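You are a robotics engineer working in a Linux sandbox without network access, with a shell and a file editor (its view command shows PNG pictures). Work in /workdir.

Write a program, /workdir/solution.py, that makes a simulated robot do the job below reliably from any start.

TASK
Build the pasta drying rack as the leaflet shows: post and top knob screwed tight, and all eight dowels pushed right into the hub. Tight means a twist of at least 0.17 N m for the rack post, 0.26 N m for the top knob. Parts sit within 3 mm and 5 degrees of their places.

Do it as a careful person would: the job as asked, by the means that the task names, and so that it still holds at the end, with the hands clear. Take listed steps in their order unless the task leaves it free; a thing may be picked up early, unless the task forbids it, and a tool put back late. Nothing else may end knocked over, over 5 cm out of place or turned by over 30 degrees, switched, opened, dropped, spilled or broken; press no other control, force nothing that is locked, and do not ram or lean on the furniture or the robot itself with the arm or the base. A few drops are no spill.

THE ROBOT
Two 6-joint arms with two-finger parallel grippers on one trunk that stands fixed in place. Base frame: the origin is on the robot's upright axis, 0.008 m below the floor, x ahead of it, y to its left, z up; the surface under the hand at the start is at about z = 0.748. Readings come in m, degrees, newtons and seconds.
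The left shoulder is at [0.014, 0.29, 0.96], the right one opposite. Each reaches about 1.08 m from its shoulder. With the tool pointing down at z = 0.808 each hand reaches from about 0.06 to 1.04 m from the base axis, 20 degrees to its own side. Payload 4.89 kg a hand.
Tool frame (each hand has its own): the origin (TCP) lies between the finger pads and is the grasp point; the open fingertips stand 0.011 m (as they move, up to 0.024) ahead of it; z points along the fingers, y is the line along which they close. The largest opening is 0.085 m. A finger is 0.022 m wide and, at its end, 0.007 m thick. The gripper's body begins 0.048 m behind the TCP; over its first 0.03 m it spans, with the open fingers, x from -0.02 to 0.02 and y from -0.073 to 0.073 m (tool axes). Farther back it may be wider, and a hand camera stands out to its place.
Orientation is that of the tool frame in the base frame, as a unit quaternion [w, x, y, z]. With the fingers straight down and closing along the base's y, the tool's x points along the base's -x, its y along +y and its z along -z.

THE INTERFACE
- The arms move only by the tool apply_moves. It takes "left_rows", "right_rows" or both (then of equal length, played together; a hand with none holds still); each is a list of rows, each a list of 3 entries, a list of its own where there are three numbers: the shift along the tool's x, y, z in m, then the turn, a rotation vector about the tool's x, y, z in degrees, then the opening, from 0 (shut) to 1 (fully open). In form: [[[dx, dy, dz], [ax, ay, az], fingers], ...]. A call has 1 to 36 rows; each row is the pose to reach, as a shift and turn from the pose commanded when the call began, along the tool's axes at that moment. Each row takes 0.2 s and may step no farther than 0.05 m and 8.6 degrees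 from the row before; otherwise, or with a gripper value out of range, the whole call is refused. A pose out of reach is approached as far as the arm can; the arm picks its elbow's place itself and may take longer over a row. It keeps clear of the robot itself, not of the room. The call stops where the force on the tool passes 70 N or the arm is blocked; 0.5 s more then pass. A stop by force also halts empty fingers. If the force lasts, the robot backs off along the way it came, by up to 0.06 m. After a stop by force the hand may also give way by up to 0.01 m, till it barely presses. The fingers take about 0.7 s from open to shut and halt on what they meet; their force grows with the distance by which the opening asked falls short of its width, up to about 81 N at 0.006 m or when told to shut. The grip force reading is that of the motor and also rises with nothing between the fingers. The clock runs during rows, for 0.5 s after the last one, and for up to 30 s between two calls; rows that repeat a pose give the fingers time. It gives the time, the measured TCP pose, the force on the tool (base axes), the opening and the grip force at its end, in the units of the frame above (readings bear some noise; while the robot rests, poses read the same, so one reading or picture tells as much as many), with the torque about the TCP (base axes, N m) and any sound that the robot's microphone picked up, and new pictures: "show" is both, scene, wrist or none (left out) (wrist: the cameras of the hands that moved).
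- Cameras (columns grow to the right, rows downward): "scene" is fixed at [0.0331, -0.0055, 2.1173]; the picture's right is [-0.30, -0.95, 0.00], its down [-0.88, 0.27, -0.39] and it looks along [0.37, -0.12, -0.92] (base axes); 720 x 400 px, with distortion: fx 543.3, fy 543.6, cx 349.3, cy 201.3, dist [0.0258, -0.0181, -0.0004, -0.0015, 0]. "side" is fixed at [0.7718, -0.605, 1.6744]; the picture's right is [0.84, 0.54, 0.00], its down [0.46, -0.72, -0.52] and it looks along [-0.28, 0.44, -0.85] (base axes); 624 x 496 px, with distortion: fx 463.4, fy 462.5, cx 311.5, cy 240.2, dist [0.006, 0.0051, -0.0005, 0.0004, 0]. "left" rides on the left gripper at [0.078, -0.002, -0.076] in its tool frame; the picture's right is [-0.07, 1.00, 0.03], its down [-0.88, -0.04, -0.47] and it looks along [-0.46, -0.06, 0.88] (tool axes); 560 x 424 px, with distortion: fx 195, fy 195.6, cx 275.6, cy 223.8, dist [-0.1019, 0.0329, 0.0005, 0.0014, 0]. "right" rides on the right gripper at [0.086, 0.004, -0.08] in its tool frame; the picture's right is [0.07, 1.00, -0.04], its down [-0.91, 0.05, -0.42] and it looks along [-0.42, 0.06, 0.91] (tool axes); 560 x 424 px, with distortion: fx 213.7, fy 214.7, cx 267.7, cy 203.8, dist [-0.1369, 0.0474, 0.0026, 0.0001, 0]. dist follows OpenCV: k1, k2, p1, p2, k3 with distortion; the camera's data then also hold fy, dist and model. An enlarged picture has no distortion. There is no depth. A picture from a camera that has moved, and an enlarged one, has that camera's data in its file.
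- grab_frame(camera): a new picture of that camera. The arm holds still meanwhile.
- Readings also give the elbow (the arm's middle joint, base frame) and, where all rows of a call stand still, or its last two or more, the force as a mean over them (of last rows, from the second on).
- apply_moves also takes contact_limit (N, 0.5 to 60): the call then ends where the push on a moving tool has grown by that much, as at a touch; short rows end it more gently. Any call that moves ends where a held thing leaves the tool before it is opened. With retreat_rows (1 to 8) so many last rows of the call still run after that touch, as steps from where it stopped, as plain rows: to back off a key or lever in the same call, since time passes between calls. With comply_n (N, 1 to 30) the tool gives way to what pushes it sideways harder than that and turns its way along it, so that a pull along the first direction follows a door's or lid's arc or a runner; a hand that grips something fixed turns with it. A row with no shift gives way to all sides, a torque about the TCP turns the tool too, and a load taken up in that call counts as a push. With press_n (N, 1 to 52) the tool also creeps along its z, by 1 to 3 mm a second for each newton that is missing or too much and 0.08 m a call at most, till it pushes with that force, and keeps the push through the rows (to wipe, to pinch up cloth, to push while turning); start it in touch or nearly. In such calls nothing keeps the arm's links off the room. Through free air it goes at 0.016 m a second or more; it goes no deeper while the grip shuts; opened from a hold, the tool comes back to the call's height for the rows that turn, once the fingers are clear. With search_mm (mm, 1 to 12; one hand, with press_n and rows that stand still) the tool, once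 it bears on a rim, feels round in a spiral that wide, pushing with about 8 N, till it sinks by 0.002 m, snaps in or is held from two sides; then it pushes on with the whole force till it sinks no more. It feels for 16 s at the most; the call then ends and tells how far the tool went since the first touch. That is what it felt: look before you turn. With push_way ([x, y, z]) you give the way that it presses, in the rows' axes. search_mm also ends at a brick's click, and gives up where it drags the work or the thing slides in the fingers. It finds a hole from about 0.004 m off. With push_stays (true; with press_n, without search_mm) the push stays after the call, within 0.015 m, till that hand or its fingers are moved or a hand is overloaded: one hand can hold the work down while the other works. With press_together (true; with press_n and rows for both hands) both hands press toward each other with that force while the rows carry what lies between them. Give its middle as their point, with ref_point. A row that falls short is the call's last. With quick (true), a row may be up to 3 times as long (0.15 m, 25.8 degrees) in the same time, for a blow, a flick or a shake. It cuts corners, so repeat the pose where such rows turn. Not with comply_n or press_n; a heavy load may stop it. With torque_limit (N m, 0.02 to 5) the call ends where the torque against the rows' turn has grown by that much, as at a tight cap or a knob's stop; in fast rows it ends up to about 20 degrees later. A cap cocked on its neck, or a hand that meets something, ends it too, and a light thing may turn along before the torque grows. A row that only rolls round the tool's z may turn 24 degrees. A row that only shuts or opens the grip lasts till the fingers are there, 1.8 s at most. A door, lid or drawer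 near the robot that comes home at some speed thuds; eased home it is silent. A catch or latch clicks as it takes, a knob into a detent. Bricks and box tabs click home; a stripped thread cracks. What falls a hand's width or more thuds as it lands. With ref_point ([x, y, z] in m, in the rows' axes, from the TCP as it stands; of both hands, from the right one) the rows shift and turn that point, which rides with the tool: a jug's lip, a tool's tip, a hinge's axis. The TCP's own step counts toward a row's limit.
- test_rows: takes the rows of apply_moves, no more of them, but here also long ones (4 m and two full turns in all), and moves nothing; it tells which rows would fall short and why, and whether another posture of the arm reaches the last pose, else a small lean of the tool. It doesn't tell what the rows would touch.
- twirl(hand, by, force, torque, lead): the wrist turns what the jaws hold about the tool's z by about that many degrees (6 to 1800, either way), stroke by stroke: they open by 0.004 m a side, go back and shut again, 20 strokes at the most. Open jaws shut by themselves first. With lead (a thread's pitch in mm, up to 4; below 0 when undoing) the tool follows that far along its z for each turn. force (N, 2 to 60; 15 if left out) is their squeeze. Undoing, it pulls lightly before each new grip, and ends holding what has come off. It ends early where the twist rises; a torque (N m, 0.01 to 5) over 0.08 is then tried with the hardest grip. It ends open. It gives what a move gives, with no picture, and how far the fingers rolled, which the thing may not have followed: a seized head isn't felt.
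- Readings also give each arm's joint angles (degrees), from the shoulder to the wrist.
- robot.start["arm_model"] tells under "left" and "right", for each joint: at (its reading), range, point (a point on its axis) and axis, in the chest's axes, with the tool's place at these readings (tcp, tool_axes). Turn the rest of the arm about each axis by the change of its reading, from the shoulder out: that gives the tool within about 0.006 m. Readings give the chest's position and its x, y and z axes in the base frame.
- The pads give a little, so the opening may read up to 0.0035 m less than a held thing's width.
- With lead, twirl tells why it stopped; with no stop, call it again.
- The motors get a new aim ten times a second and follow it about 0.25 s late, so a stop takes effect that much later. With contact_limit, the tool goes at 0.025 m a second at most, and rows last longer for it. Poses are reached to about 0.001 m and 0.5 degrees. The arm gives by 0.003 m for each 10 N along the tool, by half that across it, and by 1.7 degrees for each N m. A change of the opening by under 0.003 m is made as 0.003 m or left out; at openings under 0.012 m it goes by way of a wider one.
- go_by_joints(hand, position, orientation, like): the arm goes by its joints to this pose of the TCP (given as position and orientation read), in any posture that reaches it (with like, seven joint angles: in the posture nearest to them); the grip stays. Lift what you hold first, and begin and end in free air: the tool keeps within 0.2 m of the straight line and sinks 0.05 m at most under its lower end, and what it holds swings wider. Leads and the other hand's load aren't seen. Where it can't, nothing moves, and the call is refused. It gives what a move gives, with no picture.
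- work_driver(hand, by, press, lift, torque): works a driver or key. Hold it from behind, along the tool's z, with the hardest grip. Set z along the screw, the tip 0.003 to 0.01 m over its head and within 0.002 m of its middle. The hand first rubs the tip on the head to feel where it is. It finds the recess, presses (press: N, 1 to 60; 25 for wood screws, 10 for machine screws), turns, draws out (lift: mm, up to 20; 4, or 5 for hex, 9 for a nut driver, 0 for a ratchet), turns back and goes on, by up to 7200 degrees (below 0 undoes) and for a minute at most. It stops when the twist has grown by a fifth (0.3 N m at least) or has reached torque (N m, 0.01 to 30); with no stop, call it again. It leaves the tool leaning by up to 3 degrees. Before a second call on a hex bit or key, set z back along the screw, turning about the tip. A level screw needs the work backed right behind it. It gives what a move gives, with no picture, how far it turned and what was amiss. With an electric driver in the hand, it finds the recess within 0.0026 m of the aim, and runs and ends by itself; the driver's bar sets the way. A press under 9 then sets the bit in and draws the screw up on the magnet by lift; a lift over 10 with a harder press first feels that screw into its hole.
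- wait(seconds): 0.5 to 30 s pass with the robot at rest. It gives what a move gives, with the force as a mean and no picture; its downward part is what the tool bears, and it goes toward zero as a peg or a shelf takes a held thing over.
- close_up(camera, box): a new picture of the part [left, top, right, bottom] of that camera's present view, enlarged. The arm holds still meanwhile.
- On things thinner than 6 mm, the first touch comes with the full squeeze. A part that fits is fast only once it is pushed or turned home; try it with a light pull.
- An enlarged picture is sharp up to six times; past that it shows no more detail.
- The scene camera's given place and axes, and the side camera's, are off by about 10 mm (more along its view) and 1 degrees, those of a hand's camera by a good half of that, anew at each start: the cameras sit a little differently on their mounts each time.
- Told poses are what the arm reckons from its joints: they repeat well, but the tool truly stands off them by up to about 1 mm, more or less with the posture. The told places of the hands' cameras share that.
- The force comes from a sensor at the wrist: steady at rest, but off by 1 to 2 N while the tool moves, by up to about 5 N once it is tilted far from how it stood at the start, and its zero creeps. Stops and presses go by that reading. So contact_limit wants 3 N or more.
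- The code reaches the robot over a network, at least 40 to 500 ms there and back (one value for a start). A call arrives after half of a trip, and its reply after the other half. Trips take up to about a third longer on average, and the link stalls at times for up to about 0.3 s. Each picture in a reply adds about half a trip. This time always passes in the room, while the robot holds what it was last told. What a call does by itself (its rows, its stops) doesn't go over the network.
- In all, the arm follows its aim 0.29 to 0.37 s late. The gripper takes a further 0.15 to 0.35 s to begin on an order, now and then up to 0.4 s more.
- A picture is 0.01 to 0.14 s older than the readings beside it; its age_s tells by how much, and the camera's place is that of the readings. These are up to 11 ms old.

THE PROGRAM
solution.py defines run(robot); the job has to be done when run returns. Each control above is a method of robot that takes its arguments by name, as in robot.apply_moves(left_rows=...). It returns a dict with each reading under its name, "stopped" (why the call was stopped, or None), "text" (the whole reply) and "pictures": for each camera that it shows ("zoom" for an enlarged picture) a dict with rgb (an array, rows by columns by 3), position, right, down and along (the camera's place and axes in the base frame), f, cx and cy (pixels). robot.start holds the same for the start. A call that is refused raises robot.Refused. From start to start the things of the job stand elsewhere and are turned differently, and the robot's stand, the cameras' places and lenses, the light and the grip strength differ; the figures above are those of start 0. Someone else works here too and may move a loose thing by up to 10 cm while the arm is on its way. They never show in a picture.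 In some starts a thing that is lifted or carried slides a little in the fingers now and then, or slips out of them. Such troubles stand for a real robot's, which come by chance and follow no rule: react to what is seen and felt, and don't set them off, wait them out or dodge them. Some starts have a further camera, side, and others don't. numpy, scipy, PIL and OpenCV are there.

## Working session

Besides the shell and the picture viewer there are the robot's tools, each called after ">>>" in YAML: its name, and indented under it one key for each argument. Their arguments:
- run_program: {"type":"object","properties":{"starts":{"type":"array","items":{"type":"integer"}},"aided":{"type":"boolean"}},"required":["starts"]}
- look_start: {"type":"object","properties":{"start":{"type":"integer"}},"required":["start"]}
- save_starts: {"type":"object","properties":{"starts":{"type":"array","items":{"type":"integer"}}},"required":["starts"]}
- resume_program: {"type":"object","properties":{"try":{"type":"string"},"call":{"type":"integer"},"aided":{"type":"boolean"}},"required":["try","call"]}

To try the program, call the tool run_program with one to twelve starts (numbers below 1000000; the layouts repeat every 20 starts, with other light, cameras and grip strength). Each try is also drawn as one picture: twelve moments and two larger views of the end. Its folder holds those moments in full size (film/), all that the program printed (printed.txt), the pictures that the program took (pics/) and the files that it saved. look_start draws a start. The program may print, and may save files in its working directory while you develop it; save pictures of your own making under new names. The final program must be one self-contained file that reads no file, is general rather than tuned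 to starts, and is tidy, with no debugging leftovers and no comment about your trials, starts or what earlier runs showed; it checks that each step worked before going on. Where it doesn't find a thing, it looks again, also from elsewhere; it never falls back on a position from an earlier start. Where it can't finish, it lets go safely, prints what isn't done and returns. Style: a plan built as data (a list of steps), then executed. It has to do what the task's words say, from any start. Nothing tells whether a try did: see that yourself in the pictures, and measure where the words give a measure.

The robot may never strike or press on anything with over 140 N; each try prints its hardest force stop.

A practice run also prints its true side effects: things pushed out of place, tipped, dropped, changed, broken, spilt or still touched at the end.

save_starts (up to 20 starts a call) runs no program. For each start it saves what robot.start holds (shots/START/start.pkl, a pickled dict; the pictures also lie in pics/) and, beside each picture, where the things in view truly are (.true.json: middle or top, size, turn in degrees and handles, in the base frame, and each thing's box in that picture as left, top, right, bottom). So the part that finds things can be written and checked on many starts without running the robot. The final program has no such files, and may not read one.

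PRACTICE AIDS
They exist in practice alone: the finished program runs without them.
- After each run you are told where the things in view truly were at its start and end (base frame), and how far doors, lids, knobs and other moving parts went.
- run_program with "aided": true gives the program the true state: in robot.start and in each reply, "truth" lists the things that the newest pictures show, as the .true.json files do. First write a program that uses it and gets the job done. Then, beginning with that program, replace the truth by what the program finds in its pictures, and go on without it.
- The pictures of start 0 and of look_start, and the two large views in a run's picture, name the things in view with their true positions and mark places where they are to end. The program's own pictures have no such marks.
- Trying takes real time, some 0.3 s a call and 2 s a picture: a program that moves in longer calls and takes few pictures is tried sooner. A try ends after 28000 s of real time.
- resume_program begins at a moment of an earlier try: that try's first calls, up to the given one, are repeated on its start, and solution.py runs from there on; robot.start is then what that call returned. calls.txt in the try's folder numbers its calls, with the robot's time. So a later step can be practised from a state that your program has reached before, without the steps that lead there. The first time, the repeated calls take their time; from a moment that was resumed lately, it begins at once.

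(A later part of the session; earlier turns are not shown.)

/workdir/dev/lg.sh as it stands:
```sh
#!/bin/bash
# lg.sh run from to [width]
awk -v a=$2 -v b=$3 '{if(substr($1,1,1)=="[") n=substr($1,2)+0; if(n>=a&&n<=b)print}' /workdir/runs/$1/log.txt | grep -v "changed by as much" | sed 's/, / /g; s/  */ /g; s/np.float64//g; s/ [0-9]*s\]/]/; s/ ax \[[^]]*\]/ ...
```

```bash
cd /workdir; dev/lg.sh 038_start112 430 770 170 | grep -v "twist -\?0.0" | cut -c1-140
```

```text
[430] == STEP 11 push dowel 7 into the hub real 1
[430] team way 30 offset [0.734 0.114 -0.447]
[437] rack left hub at [623 -215 991] sup 0.82 err [-0.6 0.4 -0. ] tilt 0 yaw -15.0
[440] locate dowel at [377 -507 760] sup 1.00 err [0.6 -0.7 -0.2] tilt 90 1
[440] grasp cost 0.69 right z [0. 0.62 -0.79]
[446] fetched right w 0.0116 in_hand [-85.619 -0. 61.224] [0.904 0. -0.427]
[449] rack left hub at [623 -215 991] sup 0.80 err [-0.6 0.4 -0.1] tilt 0 yaw -14.9
[452] load dowel at [511 -280 982] sup 0.93 err [0.8 -0.5 0. ] tilt 90 in_hand [-86.151 0.284 61.678] [0.906 -0.009 -0.424]
[467] pushed 23.4 of 23.2 sliding 0 home True
[469] load dowel at [544 -261 984] sup 0.97 err [1.1 -0.1 0.5] tilt 89 in_hand [-86.077 0.45 61.635] [0.906 -0.008 -0.423]
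[470] follow r 2 [0.5208 -0.2741 1.0031] Z [20.5 11.8] F [0.5 0.4 1.5] T [-0.16 0.16 -0.01] w 0.0116 68.6
[471] weigh r 3 [0.5207 -0.2741 1.0031] Z [20.5 11.8] F [0.6 0.6 1.5] T [-0.18 0.16 -0.02] w 0.0116 68.6
[472] follow r 4 [0.5184 -0.2748 1.0031] Z [20.5 11.8] F [0.5 0.3 1.4] T [-0.13 0.17 -0.01] w 0.0116 68.2
[473] weigh r 3 [0.5185 -0.2748 1.0032] Z [20.5 11.8] F [0.8 0.2 1.4] T [-0.11 0.17 0.0] w 0.0116 68.1
[474] follow r 4 [0.5204 -0.2739 1.0032] Z [20.5 11.8] F [0.3 0.5 1.4] T [-0.15 0.12 -0.02] w 0.0116 68.8
[474] holds_fast False
[475] follow r 5 [0.5252 -0.2821 1.0008] Z [8.3 32.8] F [-0.4 -0.3 2.6] T [-0.28 0.05 -0.06] w 0.0116 69.0
[476] weigh r 3 [0.5251 -0.2821 1.0008] Z [8.3 32.8] F [0.0 -0.2 2.3] T [-0.26 0.07 -0.03] w 0.0116 68.9
[477] follow r 4 [0.5239 -0.2833 1.0008] Z [8.2 32.8] F [-0.2 0.5 2.0] T [-0.19 0.06 0.03] w 0.0116 68.9
[478] weigh r 3 [0.5239 -0.2834 1.0008] Z [8.2 32.8] F [-0.5 0.4 2.0] T [-0.2 0.05 0.01] w 0.0116 68.6
[479] follow r 4 [0.5246 -0.2821 1.001] Z [8.3 32.8] F [-0.1 -0.4 1.8] T [-0.19 0.05 -0.03] w 0.0116 69.1
[479] holds_fast False
[480] follow r 9 [0.5162 -0.2662 1.0] Z [32.6 -9.6] F [2.6 0.9 -0.6] T [-0.13 0.18 -0.21] w 0.0116 69.2
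[481] weigh r 3 [0.5161 -0.2661 1.0001] Z [32.6 -9.6] F [2.5 0.9 -0.5] T [-0.14 0.16 -0.2] w 0.0116 69.2
[482] follow r 4 [0.5154 -0.2666 1.0001] Z [32.7 -9.5] F [6.9 3.4 0.5] T [-0.12 0.17 -0.18] w 0.0116 68.9
[483] weigh r 3 [0.5154 -0.2666 1.0001] Z [32.7 -9.5] F [6.8 3.6 0.5] T [-0.12 0.15 -0.17] w 0.0116 68.7
[484] follow r 4 [0.5163 -0.266 0.9999] Z [32.8 -9.6] F [2.1 0.6 1.0] T [-0.08 0.16 -0.15] w 0.0116 68.4
[484] holds_fast True
[485] weigh r 3 [0.5163 -0.266 0.9999] Z [32.8 -9.6] F [1.6 0.6 0.9] T [-0.06 0.1 -0.14] w 0.0116 68.8
[486] g l 3 [0.6206 -0.2074 1.0229] Z [13.5 -23.3] F [1.6 2.7 0.8] T [0.08 -0.02 -0.02] w 0.0348 68.4
[486] g r 3 [0.517 -0.2648 0.9999] Z [32.6 -9.8] F [-4.5 -4.3 1.4] T [-0.12 0.09 -0.27] w 0.0116 69.0
[487] g l 3 [0.6205 -0.2077 1.023] Z [13.8 -23.1] F [4.1 5.1 2.2] T [0.21 -0.06 0.05] w 0.0348 68.8
[487] g r 3 [0.5172 -0.2652 0.9999] Z [32.5 -9.7] F [-8.7 -5.5 0.8] T [-0.19 0.3 -0.24] w 0.0116 68.6
[488] g l 3 [0.6203 -0.2074 1.023] Z [14. -23.4] F [10.5 5.7 1.2] T [0.28 -0.36 0.18] w 0.0348 68.3
[488] g r 3 [0.5171 -0.2651 0.9998] Z [32.6 -9.7] F [-14.4 -7.9 2.4] T [-0.16 0.19 -0.2] w 0.0112 67.9
[489] g l 3 [0.6202 -0.2074 1.023] Z [14. -23.] F [17.4 9.0 0.7] T [0.21 -0.55 0.11] w 0.0348 68.7
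[489] g r 3 [0.5171 -0.2648 0.9998] Z [32.6 -9.9] F [-19.5 -11.9 1.1] T [-0.14 0.35 -0.28] w 0.0112 68.9
[490] g l 4 [0.6197 -0.2078 1.023] Z [13.6 -23.4] F [1.0 1.9 2.2] T [0.16 -0.08 0.05] w 0.0348 68.6
[490] g r 4 [0.5165 -0.2658 1.0] Z [32.6 -9.8] F [-0.2 -0.6 -0.6] T [-0.25 0.32 -0.21] w 0.0112 68.8
[490] pushed 0.3 of 0.0 sliding 10 home True
[493] == STEP 12 push dowel 8 into the hub real 177
[494] TRUE foot [624 -214 753] y-112 t0 post [624 -214 888] y-147 t0 hub [624 -215 991] y-105 t1 knob [599 -500 754] y-117 t0
[494] DOWELS [(0 -0.6 -0.3) (2 -0.4 -0.3) (3 -0.5 -0.3) (4 -0.4 -2.3) (5 0.3 -1.3) (6 -0.4 -2.3) (7 -0.5 -0.3)]
[501] rack left hub at [624 -215 991] sup 0.81 err [-0.4 0.3 -0.2] tilt 0 yaw -105.2
[504] locate dowel at [350 -539 760] sup 1.00 err [-0.1 -0.1 -0.4] tilt 90 1
[504] grasp cost 0.79 right z [0. 0.62 -0.79]
[510] fetched right w 0.0116 in_hand [-86.132 -0. 61.541] [0.906 0. -0.423]
[513] rack left hub at [624 -215 991] sup 0.80 err [-0.5 0.2 -0.2] tilt 0 yaw -105.2
[516] load dowel at [510 -280 984] sup 0.99 err [0.8 -0.3 -0.3] tilt 89 in_hand [-87.221 -0.576 60.482] [0.904 0.001 -0.428]
[530] pushed 24.3 of 23.4 sliding 0 home True
[532] load dowel at [544 -261 983] sup 0.93 err [0.2 -0.6 -0.3] tilt 90 in_hand [-87.577 -0.266 59.558] [0.911 -0.004 -0.413]
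[533] follow r 2 [0.5204 -0.2734 1.0009] Z [20.7 11.5] F [-0.7 0.3 0.9] T [-0.19 0.15 -0.03] w 0.0116 68.5
[534] weigh r 3 [0.5204 -0.2734 1.0009] Z [20.8 11.6] F [-1.0 0.1 0.8] T [-0.17 0.09 -0.03] w 0.0116 68.8
[535] follow r 4 [0.5186 -0.2743 1.0009] Z [20.8 11.6] F [0.4 0.1 1.3] T [-0.08 0.15 0.0] w 0.0116 68.4
[536] weigh r 3 [0.5186 -0.2743 1.0009] Z [20.8 11.6] F [0.4 0.0 1.1] T [-0.07 0.12 0.0] w 0.0116 68.5
[537] follow r 4 [0.5204 -0.2734 1.0008] Z [20.8 11.6] F [-0.5 0.1 1.4] T [-0.15 0.11 -0.03] w 0.0116 68.5
[537] holds_fast False
[538] follow r 5 [0.5249 -0.2808 0.9985] Z [8.7 33. ] F [-1.6 -1.3 1.9] T [-0.18 0.07 0.03] w 0.0116 68.6
[539] weigh r 3 [0.5249 -0.2808 0.9985] Z [8.8 32.9] F [-1.7 -1.0 2.0] T [-0.22 0.07 0.0] w 0.0116 68.8
[540] follow r 4 [0.5228 -0.2816 0.9989] Z [8.8 33.1] F [0.3 -0.6 2.2] T [-0.2 0.11 0.01] w 0.0116 68.7
[541] weigh r 3 [0.5228 -0.2815 0.9988] Z [8.8 33.1] F [0.3 -0.5 2.0] T [-0.19 0.11 0.02] w 0.0116 68.9
[542] follow r 4 [0.5242 -0.2811 0.9986] Z [8.8 33.1] F [0.1 -0.6 2.0] T [-0.18 0.12 0.02] w 0.0116 69.1
[542] holds_fast False
[543] follow r 8 [0.5164 -0.2667 0.9983] Z [32.7 -9.8] F [1.5 -0.3 0.8] T [-0.09 0.29 -0.22] w 0.0116 68.9
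[544] weigh r 3 [0.5163 -0.2667 0.9982] Z [32.9 -9.8] F [2.0 -0.1 1.1] T [-0.09 0.23 -0.2] w 0.0116 68.7
[545] follow r 4 [0.5159 -0.2671 0.9982] Z [32.9 -9.8] F [4.9 1.8 0.7] T [-0.08 0.28 -0.18] w 0.0116 68.9
[546] weigh r 3 [0.5159 -0.2671 0.9982] Z [32.9 -9.8] F [4.9 1.6 1.0] T [-0.07 0.27 -0.16] w 0.0116 68.3
[547] follow r 4 [0.5164 -0.2671 0.9982] Z [32.9 -9.7] F [0.9 0.4 1.0] T [-0.05 0.18 -0.03] w 0.0116 68.7
[547] holds_fast True
[548] weigh r 3 [0.5164 -0.2671 0.9982] Z [32.9 -9.7] F [1.0 0.5 1.0] T [-0.07 0.25 -0.07] w 0.0116 68.4
[549] g l 3 [0.6207 -0.2076 1.023] Z [13.7 -23.5] F [3.0 0.5 2.3] T [0.1 -0.16 0.15] w 0.0348 68.4
[549] g r 3 [0.5173 -0.2668 0.9981] Z [32.8 -9.6] F [-6.5 -3.2 1.2] T [-0.17 0.22 -0.2] w 0.0116 69.0
[550] g l 3 [0.6206 -0.2078 1.023] Z [13.7 -23.3] F [7.0 2.9 2.3] T [0.15 -0.35 0.17] w 0.0348 68.9
[550] g r 3 [0.5173 -0.2667 0.9983] Z [32.7 -9.6] F [-9.2 -4.7 1.9] T [-0.15 0.3 -0.22] w 0.0116 69.4
[551] g l 3 [0.62 -0.2079 1.0228] Z [13.9 -23.4] F [11.8 4.5 1.7] T [0.23 -0.52 0.22] w 0.0348 69.1
[551] g r 3 [0.517 -0.2667 0.9981] Z [32.7 -9.6] F [-10.5 -4.7 1.8] T [-0.19 0.25 -0.22] w 0.0116 69.3
[552] g l 3 [0.6203 -0.2075 1.0228] Z [13.8 -23.6] F [17.8 6.2 -0.1] T [0.36 -0.65 0.34] w 0.0348 68.6
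[552] g r 3 [0.5171 -0.2658 0.9987] Z [32.5 -10. ] F [-19.1 -9.4 1.7] T [-0.21 0.33 -0.34] w 0.0116 68.5
[553] g l 4 [0.6201 -0.208 1.0227] Z [13.6 -23.3] F [0.8 0.5 2.7] T [0.07 -0.17 0.12] w 0.0348 68.6
[553] g r 4 [0.5168 -0.2668 0.9979] Z [32.7 -9.5] F [0.6 0.4 0.4] T [-0.22 0.3 -0.24] w 0.0116 69.2
[553] pushed 0.2 of 0.0 sliding 10 home True
[556] == STEP 13 let go of the hub real 352
[557] TRUE foot [624 -215 753] y-112 t0 post [624 -215 888] y-147 t0 hub [624 -214 991] y165 t0 knob [599 -500 754] y-117 t0
[557] DOWELS [(0 -0.6 -2.3) (1 -0.0 -1.3) (2 0.6 -1.3) (3 0.3 -0.3) (4 -0.1 -1.3) (5 -0.5 -0.3) (6 -0.4 -2.3) (7 -0.5 -1.3)]
[559] == STEP 14 start the top knob on its thread real 356
[560] TRUE foot [624 -215 753] y-112 t0 post [624 -215 888] y-147 t0 hub [624 -215 990] y165 t0 knob [599 -500 754] y-117 t0
[560] DOWELS [(0 -0.4 -0.3) (1 -0.5 -0.3) (2 -0.4 -1.3) (3 -0.5 -0.3) (4 -0.4 -1.3) (5 0.3 0.7) (6 0.6 -1.3) (7 0.3 0.7)]
[564] locate knob at [600 -500 753] sup 1.00 err [0.5 -0.1 -0.7] tilt 0 1
[564] grasp cost 0.24 right z [0. -0. -1.]
[570] fetched right w 0.0344 in_hand [0.022 0. 31.845] [0.002 0. -1. ]
[572] load knob at [680 -263 1060] sup 0.82 err [0.4 -0.3 -0.3] tilt 0 in_hand [0.108 -0.379 32.178] [0.007 -0.003 -1. ]
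[573] rack right hub at [624 -215 991] sup 0.90 err [0. 0. 0.6] tilt 0 yaw -105.3
[582] holds_fast True
[584] == STEP 15 screw the top knob tight real 401
[585] TRUE foot [624 -215 753] y-112 t0 post [624 -215 888] y-147 t0 hub [624 -215 990] y165 t0 knob [624 -215 1033] y133 t0
[585] DOWELS [(0 -0.6 -0.3) (1 -0.5 -0.3) (2 -0.4 -1.3) (3 -0.5 -0.3) (4 -0.4 -1.3) (5 -0.5 -0.3) (6 0.6 -1.3) (7 0.3 -0.3)]
[587] rack right knob at [625 -215 1032] sup 0.86 err [0.7 0.2 -0.8] tilt 0 yaw -105.3
[588] stance right tilt 0 -180 150
[647] twist 0.58 at 70.0 [0. -0.2 0.4]
[648] twist 0.42 at 70.0 [0.4 0.1 0.4]
[648] screw_down turned 2230
[654] twist 0.70 at 15.0 [-0.8 -1.4 17.8]
[655] twist 0.70 at 14.0 [-1.5 -1.4 16.9]
[657] tighten 0.7039747658528988
[659] == STEP 16 take the hands away real 549
[660] TRUE foot [624 -216 753] y-112 t0 post [624 -216 888] y-146 t0 hub [624 -216 990] y165 t0 knob [624 -216 1026] y-130 t0
[660] DOWELS [(0 0.3 -1.3) (1 -0.0 -0.3) (2 -0.6 -1.3) (3 -0.0 -0.3) (4 0.3 -1.3) (5 -0.0 -0.3) (6 0.3 -1.3) (7 -0.0 -0.3)]
[661] PRINT The rack is built.
[661] END real 552
```

```bash
cd /workdir && ls && cat dev/mk.sh && wc -l src/*.py && cat src/00_head.py src/10_geometry.py src/20_arm.py
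```

```text
bak
dev
pics
runs
shots
solution.py
src
start0
viz
#!/bin/bash
# usage: mk.sh ["dict(...)" [experiment.py]]   (no args: clean build)
cd /workdir; cat src/*.py > solution.py
if [ -n "$1" ]; then echo "CFG=$1" >> solution.py; cat dev/wrap.py $2 >> solution.py; fi
python3 -c "import solution"
    33 src/00_head.py
   113 src/10_geometry.py
    84 src/20_arm.py
    51 src/30_view.py
   142 src/40_fit.py
    45 src/42_shapes.py
   124 src/45_find.py
   148 src/50_room.py
   160 src/60_hand.py
   481 src/70_bench.py
   352 src/75_rack.py
   288 src/80_dowels.py
   140 src/90_plan.py
  2161 total
"""Builds the pasta drying rack: post, hub, eight dowels and top knob, in the leaflet's order.

Lengths are in metres and angles in degrees. A pose is a 4x4 matrix in the base frame. A part's own z runs
along its axis, from its lower (or leading) end. Part sizes are nominal and are scaled by what the cameras measure.
"""
import functools
import itertools
from dataclasses import dataclass, field
from typing import NamedTuple

import cv2
import numpy as np
from scipy import ndimage
from scipy.sparse.csgraph import dijkstra
from scipy.spatial.distance import cdist
from scipy.spatial.transform import Rotation

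TABLE_GUESS = 0.745     # height of the table until it is measured
FULL_OPENING = 0.085
MAX_ROWS = 36
ARM_GIVE = 0.0004       # metres for each newton
WRIST_GIVE = 1.7        # degrees for each N m
MOST_PUSH = 60          # newtons on a dowel
LOOSE = 7               # newtons of sliding friction below which a dowel is tried with a pull
DOWEL_DROOP = 0.6       # degrees by which a dowel sinks in its hole's play
SNUG = 0.11             # N m at which a thread is taken to have run down
FOOT_GRIP = 0.27        # N m from which on the foot may turn on the table
TOO_AWKWARD = 12        # strain beyond which a posture is not used


class Setback(Exception):
    """A step did not work out, but may be tried again."""


# ---------------------------------------------------------------- geometry

UP = np.array([0.0, 0.0, 1.0])


def norm(v):
    return np.linalg.norm(v, axis=-1)


def unit(v):
    return v / np.maximum(norm(v), 1e-12)[..., None]


def level(v):
    return v * [1.0, 1.0, 0.0]


def heading(yaw):
    return np.array([np.cos(np.radians(yaw)), np.sin(np.radians(yaw)), 0.0])


def bearing(v):
    return np.degrees(np.arctan2(v[1], v[0]))


def wrap(angle, period=360):
    return (angle + period / 2) % period - period / 2


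def rotation(vector):
    return Rotation.from_rotvec(vector, degrees=True).as_matrix()


def rotation_vector(matrix):
    return Rotation.from_matrix(matrix[..., :3, :3]).as_rotvec(degrees=True)


def swing(a, b):
    """Rotation vector of the shortest turn that takes direction a to direction b."""
    axis = np.cross(a, b)
    return unit(axis) * np.degrees(np.arctan2(norm(axis), a @ b))


def pose(position, axes=np.eye(3)):
    result = np.eye(4)
    result[:3, :3], result[:3, 3] = axes, position
    return result


def axes_along(z, x):
    """Axes with the given z, and with x as near to the given one as can be."""
    z = unit(z)
    x = unit(x - z * (x @ z))
    return np.column_stack([x, np.cross(z, x), z])


def leaning(yaw, tilt=0.0):
    """Tool axes with the fingers down and leaning toward yaw by tilt; the camera is behind them."""
    return rotation(UP * yaw) @ rotation([0, 180 - tilt, 0])


def place(frame):
    return frame[..., :3, 3]


def axis_of(frame):
    return frame[..., :3, 2]


def inverse(frame):
    return np.linalg.inv(frame)


def apply(frame, points):
    return np.asarray(points, float) @ frame[:3, :3].T + frame[:3, 3]


def shifted(frame, by):
    return pose(by) @ frame


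def turned(frame, vector, about):
    return pose(about, rotation(vector)) @ pose(-about) @ frame


def nudge(change):
    """Pose for a shift (first three numbers) and a rotation vector (next three)."""
    return pose(change[:3], rotation(change[3:6]))


def line(start, end, step=0.04, fewest=1):
    """Evenly spaced poses from start (left out) to end."""
    shift, turn = place(end) - place(start), rotation_vector(inverse(start) @ end)
    count = int(np.ceil(max(norm(shift) / step, norm(turn) / 8, fewest)))
    return [pose(place(start) + shift * t, start[:3, :3] @ rotation(turn * t))
            for t in np.arange(1, count + 1) / count]


def cheapest(options):
    """The option whose first entry, its cost, is lowest."""
    return min(options, key=lambda option: option[0])


def balls_along(start, end, radius, count):
    """Rows of x, y, z, radius that stand for a rod."""
    return np.column_stack([np.linspace(start, end, count), np.full(count, radius)])


def overhung(points, balls, margin=0.0):
    """Whether points lie straight under or over one of the balls."""
    return np.any([norm(level(points - ball[:3])) < ball[3] + margin for ball in balls], axis=0)


# ---------------------------------------------------------------- arm model

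class Arm:
    """Closed-form kinematics of one arm, elbow up, and a ball model of its bulk."""

    JOINTS = [0, 1, 3, 4, 5, 6]
    LINK_RADII = [0.065] * 5 + [0.06] + [0.05] * 5 + [0.055, 0.06, 0.055, 0.055, 0.055, 0.045]

    def __init__(self, model, chest):
        points, axes = (np.array(model[key], float)[self.JOINTS] for key in ("point", "axis"))
        self.mirror = np.array([1.0, np.sign(axes[0, 2]), 1.0])
        self.base = chest + points[0]
        self.upper = norm(np.cross(points[2] - points[1], axes[1]))
        self.fore = norm(np.cross(points[3] - points[2], axes[1]))
        self.offset = abs((points[4] - points[0]) @ axes[1])
        self.wrist = abs((points[5] - points[4]) @ axes[4])
        self.tool = abs((model["tcp"] - points[4]) @ axes[5])
        self.limits = np.array(model["range"], float)[self.JOINTS] + [4, -4]
        self.limits[2, 0] = 16
        self.limits[4] = 22, 158

    def solve(self, tool):
        """Joint angles for a tool pose, or None if it is out of reach."""
        x, z = tool[:3, 0] * self.mirror, axis_of(tool) * self.mirror
        wrist = (place(tool) - self.base) * self.mirror - self.tool * z
        if norm(wrist[:2]) < 1.5 * self.offset:
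            return None
        pan = np.arctan2(wrist[1], wrist[0]) - np.arcsin(self.offset / norm(wrist[:2]))
        out, across = np.array([np.cos(pan), np.sin(pan), 0]), np.array([-np.sin(pan), np.cos(pan), 0])
        dip = np.arctan2(-z @ out, -z[2])
        link = out * np.cos(dip) - UP * np.sin(dip)
        reach, height = (wrist - self.wrist * link) @ out, (wrist - self.wrist * link)[2]
        bend = (reach ** 2 + height ** 2 - self.upper ** 2 - self.fore ** 2) / (2 * self.upper * self.fore)
        if abs(bend) > 1:
            return None
        elbow = np.arccos(bend)
        lift = np.arctan2(reach, height) - np.arctan2(self.fore * np.sin(elbow), self.upper + self.fore * bend)
        roll = np.arctan2(np.cross(x, link) @ z, -link @ x)
        angles = np.degrees([pan, lift, elbow, lift + elbow - dip, np.arccos(np.clip(z @ across, -1, 1)), roll])
        middle = self.limits.mean(axis=1)
        angles = middle + wrap(angles - middle)
        return angles if self.slack(angles) >= 0 else None

    def slack(self, angles):
        """Degrees left to the nearest joint limit."""
        return min((angles - self.limits[:, 0]).min(), (self.limits[:, 1] - angles).min())

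    def forward(self, angles):
        """Tool poses and the centres of the links' balls, for rows of joint angles."""
        pan, lift, elbow, pitch, yaw, roll = np.radians(np.atleast_2d(angles)).T[:, :, None]
        out = np.cos(pan) * [1, 0, 0] + np.sin(pan) * [0, 1, 0]
        across = np.cross(UP, out)
        dip = lift + elbow - pitch
        link = out * np.cos(dip) - UP * np.sin(dip)
        z = across * np.cos(yaw) - (out * np.sin(dip) + UP * np.cos(dip)) * np.sin(yaw)
        x = np.cross(link, z) * np.sin(roll) - link * np.cos(roll)
        bend = self.upper * (out * np.sin(lift) + UP * np.cos(lift))
        fore = self.fore * (out * np.sin(lift + elbow) + UP * np.cos(lift + elbow))
        knuckle = bend + fore + self.offset * across
        wrist = knuckle + self.wrist * link
        centres = [self.offset * across + bend * t for t in np.linspace(0, 1, 5)]
        centres += [bend + fore * t for t in np.linspace(0, 1, 7)]
        centres += [knuckle - 0.015 * link, knuckle + 0.05 * link, wrist - 0.015 * z, wrist + 0.03 * z, wrist + 0.08 * z]
        x, z, tip = x * self.mirror, z * self.mirror, (wrist + self.tool * z) * self.mirror + self.base
        tools = np.tile(np.eye(4), (len(tip), 1, 1))
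        tools[:, :3] = np.stack([x, np.cross(z, x), z, tip], axis=-1)
        return tools, np.stack(centres, axis=1) * self.mirror + self.base

    def balls(self, angles, riders):
        """Centres and radii of the links' balls and of balls that ride with the tool."""
        tools, links = self.forward(angles)
        riding = np.einsum("nij,kj->nki", tools[:, :3, :3], riders[:, :3]) + place(tools)[:, None]
        return np.concatenate([links, riding], axis=1), np.concatenate([self.LINK_RADII, riders[:, 3]])


GRIPPER_BALLS = np.array([[0, 0, -0.125, 0.043], [0, 0, -0.085, 0.04], [0, 0.045, -0.055, 0.028],
                          [0, -0.045, -0.055, 0.028], [0.088, 0, -0.09, 0.03], [-0.045, 0, -0.085, 0.024]])


def finger_balls(opening):
    return np.array([[0, side * (opening / 2 + out), z, radius] for side in (1, -1)
                     for out, z, radius in ((0.012, -0.02, 0.02), (0.003, 0.01, 0.013))])
```

```bash
cd /workdir && cat src/30_view.py src/40_fit.py src/42_shapes.py src/45_find.py
```

```text
# ---------------------------------------------------------------- pictures

class Camera:
    """A hand camera: its lens, its told seat on the tool, and the correction found for that seat."""

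    def __init__(self, picture, tool):
        self.wide = picture
        self.seat = inverse(tool) @ told_pose(picture)
        self.correction, self.calibrated = np.eye(4), False


def told_pose(picture):
    return pose(picture["position"], axes_along(np.array(picture["along"]), np.array(picture["right"])))


class View:
    """One picture of a hand camera, with the geometry to go between pixels and places."""

    def __init__(self, picture, camera, opening, told=None):
        self.rgb, self.camera, self.opening = picture["rgb"], camera, opening
        self.told = told_pose(picture) if told is None else told
        self.tool = self.told @ inverse(camera.seat)
        self.focal = np.array([picture["f"], picture.get("fy", picture["f"])])
        self.middle = np.array([picture["cx"], picture["cy"]])
        self.size = np.array(self.rgb.shape[1::-1])
        self.distortion = picture.get("dist", np.zeros(5))

    @property
    def eye(self):
        return self.told @ self.camera.correction

    def project(self, points):
        local = apply(inverse(self.eye), points)
        flat = np.clip(local[..., :2] / np.maximum(local[..., 2:], 1e-4), -9, 9)
        x, y = flat[..., 0], flat[..., 1]
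        k1, k2, p1, p2, k3 = self.distortion
        r2 = np.minimum(x * x + y * y, 4.0)
        gain = 1 + r2 * (k1 + r2 * (k2 + r2 * k3))
        bent = np.stack([x * gain + 2 * p1 * x * y + p2 * (r2 + 2 * x * x),
                         y * gain + 2 * p2 * x * y + p1 * (r2 + 2 * y * y)], axis=-1)
        return bent * self.focal + self.middle

    def covers(self, pixels, border=2):
        return ((pixels > border) & (pixels < self.size - 1 - border)).all(axis=-1)


def sample(image, pixels):
    """The image's values at a two-dimensional array of pixel places."""
    return cv2.remap(image, pixels.astype(np.float32), None, cv2.INTER_LINEAR, borderMode=cv2.BORDER_REPLICATE)


# ---------------------------------------------------------------- fitting shapes to the edges in pictures

class Solid:
    """A convex body with a regular outline, from its profile of (radius, height) pairs, lowest first.

    creases numbers the profile's corners that show as lines; those below traced_from are not looked for.
    """

    def __init__(self, profile, sides=32, creases=(), traced_from=0, spacing=0.002):
        profile = np.array(profile, float)
        half = np.pi / sides
        widen = 1 / np.cos(half) if sides <= 8 else 1 + half ** 2 / 3
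        corners = np.array([heading(np.degrees(half) * (2 * k - 1)) for k in range(sides + 1)])
        rings = profile[:, :1, None] * widen * corners + profile[:, 1:, None] * UP
        slopes = unit(np.cross(np.diff(corners, axis=0), np.diff(rings[:, 1:], axis=0)))
        normals = np.concatenate([np.tile(-UP, (1, sides, 1)), slopes, np.tile(UP, (1, sides, 1))])
        self.normals = normals.reshape(-1, 3)
        self.offsets = (normals * np.concatenate([rings[:1, 1:], rings[:, 1:]])).sum(axis=-1).ravel()
        self.corners = rings.reshape(-1, 3)
        marks = []
        for i, k in itertools.product(range(traced_from, len(rings)), range(sides)):
            edges = [(rings[i, k + 1], normals[i, k], i in creases, 1)]
            if i + 1 < len(rings):
                edges.append((rings[i + 1, k], normals[i + 1, k - 1], False, 0))
            for end, beside, crease, fewest in edges:
                count = max(fewest, round(norm(end - rings[i, k]) / spacing))
                marks += [[*(rings[i, k] + (end - rings[i, k]) * (n + 0.5) / count), *unit(end - rings[i, k]),
                           *normals[i + 1, k], *beside, crease] for n in range(count)]
        self.marks = np.reshape(marks, (-1, 13))

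    def outline(self, eye):
        """Points on the edges that show from eye, and the edges' directions there."""
        points, along = self.marks[:, :3], self.marks[:, 3:6]
        sight = unit(eye - points)
        one, two = ((self.marks[:, k:k + 3] * sight).sum(axis=1) for k in (6, 9))
        shows = (one * two < 0) | ((self.marks[:, 12] > 0) & (np.minimum(one, two) > 0.08))
        shows &= np.abs((along * sight).sum(axis=1)) < 0.96
        return points[shows], along[shows]

    def hides(self, eye, points):
        rate = (points - eye) @ self.normals.T
        reached = (self.offsets - self.normals @ eye) / np.where(rate == 0, 1e-12, rate)
        enters = np.where(rate < 0, reached, -np.inf).max(axis=1, initial=0)
        return enters < np.where(rate >= 0, reached, np.inf).min(axis=1, initial=0.998)


@dataclass
class Sight:
    """A shape to be matched in a view. placed gives its pose for a parameter vector; hiders stand in the way."""

    view: View
    shape: list
    placed: callable
    hiders: list = field(default_factory=list)

    def scan(self, values, reach):
        """Lays out the visible edges and measures the picture's contrast across them, reach to either side."""
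        frame, eye = self.placed(values), place(self.view.eye)
        bodies = [(solid, inverse(frame)) for solid in self.shape]
        bodies += [(solid, inverse(at)) for shape, at in self.hiders for solid in shape]
        found = []
        for number, solid in enumerate(self.shape):
            points, along = solid.outline(apply(inverse(frame), eye))
            world = apply(frame, points)
            shows = self.view.covers(self.view.project(world), 4)
            for other, back in bodies[:number] + bodies[number + 1:]:
                shows &= ~other.hides(apply(back, eye), apply(back, world))
            found.append(np.hstack([points, along])[shows])
        self.points, along = np.hsplit(np.vstack(found), 2)
        if len(self.points) < 8:
            raise Setback("a part is out of the camera's view")
        self.pixels = self.pixels_at(values)
        tangent = unit(self.view.project(apply(frame, self.points + 1e-4 * along)) - self.pixels)
        self.normals = tangent[:, ::-1] * [1, -1]
        self.density = self.view.focal[0] / np.median(apply(inverse(self.view.eye) @ frame, self.points)[:, 2])
        span = int(reach * self.density) + 4
        self.steps = np.arange(-span, span + 0.1, 0.5)
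        across = self.pixels[:, None] + self.steps[:, None] * self.normals[:, None]
        image = self.view.rgb.astype(np.float32)
        colours = np.mean([sample(image, across + k * tangent[:, None]) for k in (-2, -1, 0, 1, 2)], axis=0)
        change = ndimage.gaussian_filter1d(colours, 1.8, axis=1, order=1, mode="nearest") @ EDGE_CHANNELS.T
        light = ndimage.gaussian_filter1d(colours.mean(axis=2), 16, axis=1, mode="nearest")
        self.contrast = norm(change) / (light + 25)

    def pixels_at(self, values):
        return self.view.project(apply(self.placed(values), self.points))

    def best_shift(self):
        """The shift of the whole outline that lies on most contrast, as an offset for each of its points."""
        ticks = np.linspace(self.steps[0], self.steps[-1], min(len(self.steps) // 2, 61))
        shifts = np.array([shift for shift in itertools.product(ticks, ticks) if np.hypot(*shift) < ticks[-1]])
        votes = ndimage.gaussian_filter1d(self.contrast / (self.contrast + 0.06), 1 + 0.0008 * self.density, axis=1)
        columns = np.rint((shifts @ self.normals.T - self.steps[0]) * 2).astype(int)
        score = votes[np.arange(len(votes)), columns].mean(axis=1) * (1 - 0.1 * (norm(shifts) / ticks[-1]) ** 2)
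        return self.normals @ shifts[score.argmax()]

    def match(self, expected, leeway):
        """Picks, for each point, the clearest edge near the expected offset."""
        middle, before, after = self.contrast[:, 1:-1], self.contrast[:, :-2], self.contrast[:, 2:]
        leeway = 1 + leeway * self.density
        near = np.exp(-0.5 * ((self.steps[1:-1] - np.reshape(expected, (-1, 1))) / leeway) ** 2)
        merit = middle / (middle + 0.1) * near * ((middle >= before) & (middle > after))
        pick = np.arange(len(merit)), merit.argmax(axis=1)
        bend = np.maximum(2 * middle[pick] - before[pick] - after[pick], 1e-9)
        self.offsets = self.steps[1:-1][pick[1]] + 0.25 * np.clip((after[pick] - before[pick]) / bend, -1, 1)
        self.trust = np.clip(middle[pick] / 0.025 - 0.4, 0, 1) * (merit[pick] > 0)
        self.tolerance = 0.6 * leeway

    def misfit(self, values):
        return ((self.pixels_at(values) - self.pixels) * self.normals).sum(axis=1) - self.offsets

    def support(self, values):
        return float(np.mean(self.trust * (np.abs(self.misfit(values)) < 1 + 0.0003 * self.density)))


EDGE_CHANNELS = np.array([[2.0, -2.0, 0.0], [0.6, 0.6, -1.2], [0.25, 0.25, 0.25]])


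def fit(sights, spread, reach, most_leeway=0.0025):
    """Finds the parameters, each expected within its spread of zero, that lay all shapes on their edges.

    Returns them with the share of the outline that lies on an edge, in the worst of the sights.
    """
    spread = np.array(spread, float)
    values = np.zeros(len(spread))
    for number, leeway in enumerate(np.minimum((0.0025, 0.002, 0.0012, 0.0007, 0.0004, 0.0003), most_leeway)):
        for sight in sights:
            sight.scan(values, 2.5 * leeway if number else reach)
            sight.match(0 if number else sight.best_shift(), leeway)
        for round_ in range(4):
            stiffness, pull = np.eye(len(spread)), -values / spread
            for sight in sights:
                misfit = sight.misfit(values)
                slope = np.array([sight.misfit(values + step) - misfit for step in np.diag(spread * 1e-3)]) * 1e3
                doubt = 1 + (misfit / sight.tolerance) ** 2 if number or round_ else 1
                weight = sight.trust / doubt ** 2 * 60 / len(misfit)
                stiffness += (slope * weight) @ slope.T
                pull -= slope @ (weight * misfit)
            values = values + spread * np.linalg.solve(stiffness, pull)
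    return values, min(sight.support(values) for sight in sights)


# ---------------------------------------------------------------- the parts' shapes

FOOT_TOP, FOOT_STUD = 0.022, 0.032
FERRULE, POST_SHOULDER, POST_LENGTH = 0.014, 0.22, 0.269
HUB_FACE, HUB_HEIGHT, HOLE_HEIGHT, HOLE_DEPTH = 0.036, 0.04, 0.012, 0.02
DOWEL_LENGTH = 0.16
KNOB_HEIGHT = 0.034
THREAD_PITCH = 0.00125

FOOT = [Solid([(0.0848, 0.002), (0.0848, 0.019), (0.0844, 0.0205), (0.0833, 0.0216), (0.082, FOOT_TOP)],
              sides=96, traced_from=1, spacing=0.006)]
POST = [Solid([(0.015, 0), (0.015, FERRULE), (0.015, 0.219), (0.014, POST_SHOULDER)], creases=(1,), spacing=0.004),
        Solid([(0.0071, POST_SHOULDER), (0.0071, 0.258), (0.005, 0.26)], sides=20),
        Solid([(0.0038, 0.26), (0.0038, 0.268), (0.003, POST_LENGTH)], sides=12)]
HUB = [Solid([(HUB_FACE, 0), (HUB_FACE, 0.024)], sides=8, creases=(0, 1)),
       Solid([(0.018, 0.024), (0.018, 0.038), (0.016, HUB_HEIGHT)], creases=(1,)),
       Solid([(0.0075, -0.0002), (0.0075, 0)], sides=80)]
DOWEL = [Solid([(0.0048, 0), (0.006, 0.0012), (0.006, 0.1588), (0.0048, DOWEL_LENGTH)], sides=40, spacing=0.004)]
KNOB = [Solid([(0.0046, -0.0002), (0.0046, 0)], sides=32),
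        Solid([(0.015, 0), (0.015, 0.012)], sides=48, creases=(0,)),
        Solid([(0.0145, 0.012), (0.018, 0.0164), (0.018, 0.027), (0.0174, 0.0292), (0.0156, 0.0312), (0.0127, 0.0329),
               (0.009, 0.0343), (0.004, 0.0352)], sides=48)]
BLOCK = [Solid([(1, 0), (1, 1)], sides=4, traced_from=2)]


def block(start, end, half_x, half_y):
    """The matrix that stretches BLOCK from start to end."""
    return pose(start, np.column_stack([[half_x, 0, 0], [0, half_y, 0], np.subtract(end, start)]))


def fingertip_reach(opening):
    return 0.024 - 0.057 + np.sqrt(0.057 ** 2 - (opening / 2 - 0.006) ** 2)


def gripper_hiders(tool, opening):
    """Blocks that cover a gripper, a little generously."""
    tip, half = fingertip_reach(opening), opening / 2
    blocks = [block([0, 0, -0.14], [0, 0, -0.062], 0.035, 0.04)]
    for side in (1, -1):
        blocks += [block([0, side * (half + 0.0045), tip - 0.045], [0, side * (half + 0.0035), tip + 0.002], 0.013, 0.0055),
                   block([0, side * (half + 0.019), tip - 0.05], [0, side * (half + 0.007), tip - 0.004], 0.011, 0.008),
                   block([0, side * 0.036, -0.075], [0, side * (half + 0.017), tip - 0.041], 0.022, 0.022)]
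    return [(BLOCK, tool @ matrix) for matrix in blocks]


# ---------------------------------------------------------------- finding things on the table by their colours

GREEN, PALE, WOOD, RED = range(4)


def ramp(values, low, high):
    return np.clip((values - low) / (high - low), 0, 1)


def level_grid(middle, half, cell):
    """Points on a level plane; the first index runs along x, the second along y."""
    x, y = (np.arange(-size, size, cell) for size in np.broadcast_to(half, 2))
    return np.stack(np.meshgrid(x, y, [0.0], indexing="ij"), axis=-1)[:, :, 0] + middle


def unhidden(view, hiders):
    """1 where the picture shows neither the own gripper nor one of the hiders."""
    mask = np.ones(view.rgb.shape[:2], np.float32)
    for shape, at in gripper_hiders(view.tool, view.opening) + list(hiders):
        for solid in shape:
            corners = apply(at, solid.corners)
            corners = corners[apply(inverse(view.eye), corners)[:, 2] > 0.005]
            if len(corners) > 2:
                cv2.fillConvexPoly(mask, cv2.convexHull(view.project(corners).astype(np.int32)), 0)
    return cv2.erode(mask, np.ones((5, 5)))


def colour_classes(view, usable):
    """Each pixel's likeness to table, marble, light wood and red wood, judged against the table's colour."""
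    red, green, blue = np.log(cv2.GaussianBlur(view.rgb.astype(np.float32), (0, 0), 0.8) + 8).transpose(2, 0, 1)
    tones = np.dstack([red - green, green - blue, green])
    pixels = view.project(level_grid([0.65, -0.05, TABLE_GUESS], (0.35, 0.6), 0.005))
    lying = sample(tones, pixels)[view.covers(pixels) & (sample(usable, pixels) > 0.5)]
    if len(lying) < 50:
        return np.zeros((*usable.shape, 4), np.float32)
    greenness = 0.4 * lying[:, 1] - lying[:, 0]
    table = np.median(lying[greenness > np.percentile(greenness, 88) - 0.07], axis=0)
    redder, yellower, lighter = (tones - table).transpose(2, 0, 1)
    warm = ramp(redder + 0.5 * yellower, 0.17, 0.3)
    foreign = ramp(redder - 0.4 * np.minimum(yellower, 0.05), 0.055, 0.105)
    blond = ramp(lighter - 2 * (redder - 0.33), -0.7, -0.25)
    return np.dstack([(1 - foreign) * ramp(lighter, -1.2, -0.9) * ramp(lighter, 0.65, 0.45),
                      np.maximum(foreign * ramp(lighter, -0.15, 0.1), ramp(lighter, 0.3, 0.5)) * (1 - warm),
                      warm * blond, warm * (1 - blond)]).astype(np.float32)


def glassy(view, green):
    """Where thin lines on the table's colour betray a clear thing."""
    light = np.log(view.rgb.mean(axis=2, dtype=np.float32) + 8)
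    lines = np.abs(cv2.GaussianBlur(light, (0, 0), 0.8) - ndimage.median_filter(light, 9)) > 0.033
    lines &= ndimage.binary_erosion(ndimage.binary_closing(green > 0.5, iterations=3), iterations=4)
    strokes = ndimage.label(lines, np.ones((3, 3)))[0]
    lines &= np.bincount(strokes.ravel())[strokes] >= 12
    return ndimage.binary_closing(ndimage.binary_dilation(lines, iterations=3), iterations=8)


@dataclass(frozen=True)
class Pattern:
    """How a thing looks from above: a disc or bar of some colours, with other colours around it."""

    colours: tuple
    around: tuple
    radius: float
    length: float = 0.0


class TopView:
    """The colour classes of some pictures, laid flat on one level plane."""

    def __init__(self, views, middle, half, cell, hiders=(), mind_glass=False):
        self.points, self.cell = level_grid(middle, half, cell), cell
        total, weight, self.greens = 0, 0, []
        for view in views:
            usable, pixels = unhidden(view, hiders), view.project(self.points)
            steepness = unit(place(view.eye) - self.points)[..., 2]
            share = view.covers(pixels) * sample(usable, pixels) * ramp(steepness, 0.35, 1) ** 2
            classes = colour_classes(view, usable)
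            self.greens.append((view, cv2.erode(classes[..., GREEN] * usable, np.ones((3, 3)))))
            if mind_glass:
                classes[glassy(view, classes[..., GREEN]), GREEN] = 0
            total = total + sample(classes, pixels) * share[..., None]
            weight = weight + share
        self.classes = (total / (weight + 1e-4)[..., None]).astype(np.float32)

    def share(self, colours, points):
        """How much of the given colours lies at the given places."""
        cells = (points - self.points[0, 0])[None, :, 1::-1] / self.cell
        return float((sample(self.classes, cells) @ np.array(colours)).mean())

    def seen_through(self, points):
        """For a two-dimensional array of places in the air: whether some picture shows bare table behind them."""
        return np.any([view.covers(view.project(points)) & (sample(green, view.project(points)) > 0.7)
                       for view, green in self.greens], axis=0)

    def find(self, pattern, scale, least):
        """Places that look like the pattern, best first, as (score, point, yaw of a bar)."""
        radius, length = pattern.radius * scale, pattern.length * scale
        inner, outer = (self.classes @ np.float32(colours) for colours in (pattern.colours, pattern.around))
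        size = np.ceil((length / 2 + radius + 0.015) / self.cell)
        offsets = level_grid([self.cell / 2, self.cell / 2, 0], (size + 0.5) * self.cell - 1e-9, self.cell)
        yaws = np.arange(0, 180, 3) if length else [0]

        def outside(points, yaw):
            if not length:
                return norm(points) - radius
            return np.maximum(np.abs(points @ heading(yaw)) - length / 2, np.abs(points @ heading(yaw + 90)) - radius)

        def mean_under(image, kernel):
            return cv2.filter2D(image, -1, np.float32(kernel / kernel.sum()), borderType=cv2.BORDER_CONSTANT)

        scores = []
        for yaw in yaws:
            gap = outside(offsets, yaw)
            border = ramp(gap, 0.001, 0.004) * ramp(gap, 0.014, 0.008)
            scores.append(mean_under(inner, ramp(gap, 0.0005, -0.002)) + mean_under(outer, border) - 1)
        best, best_yaw = np.max(scores, axis=0), np.argmax(scores, axis=0)
        found = []
        while best.max() > least:
            cell = np.unravel_index(best.argmax(), best.shape)
            found.append((float(best[cell]), self.points[cell], yaws[best_yaw[cell]]))
            best[outside(self.points - self.points[cell], yaws[best_yaw[cell]]) < 0.008] = 0
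        return found
```

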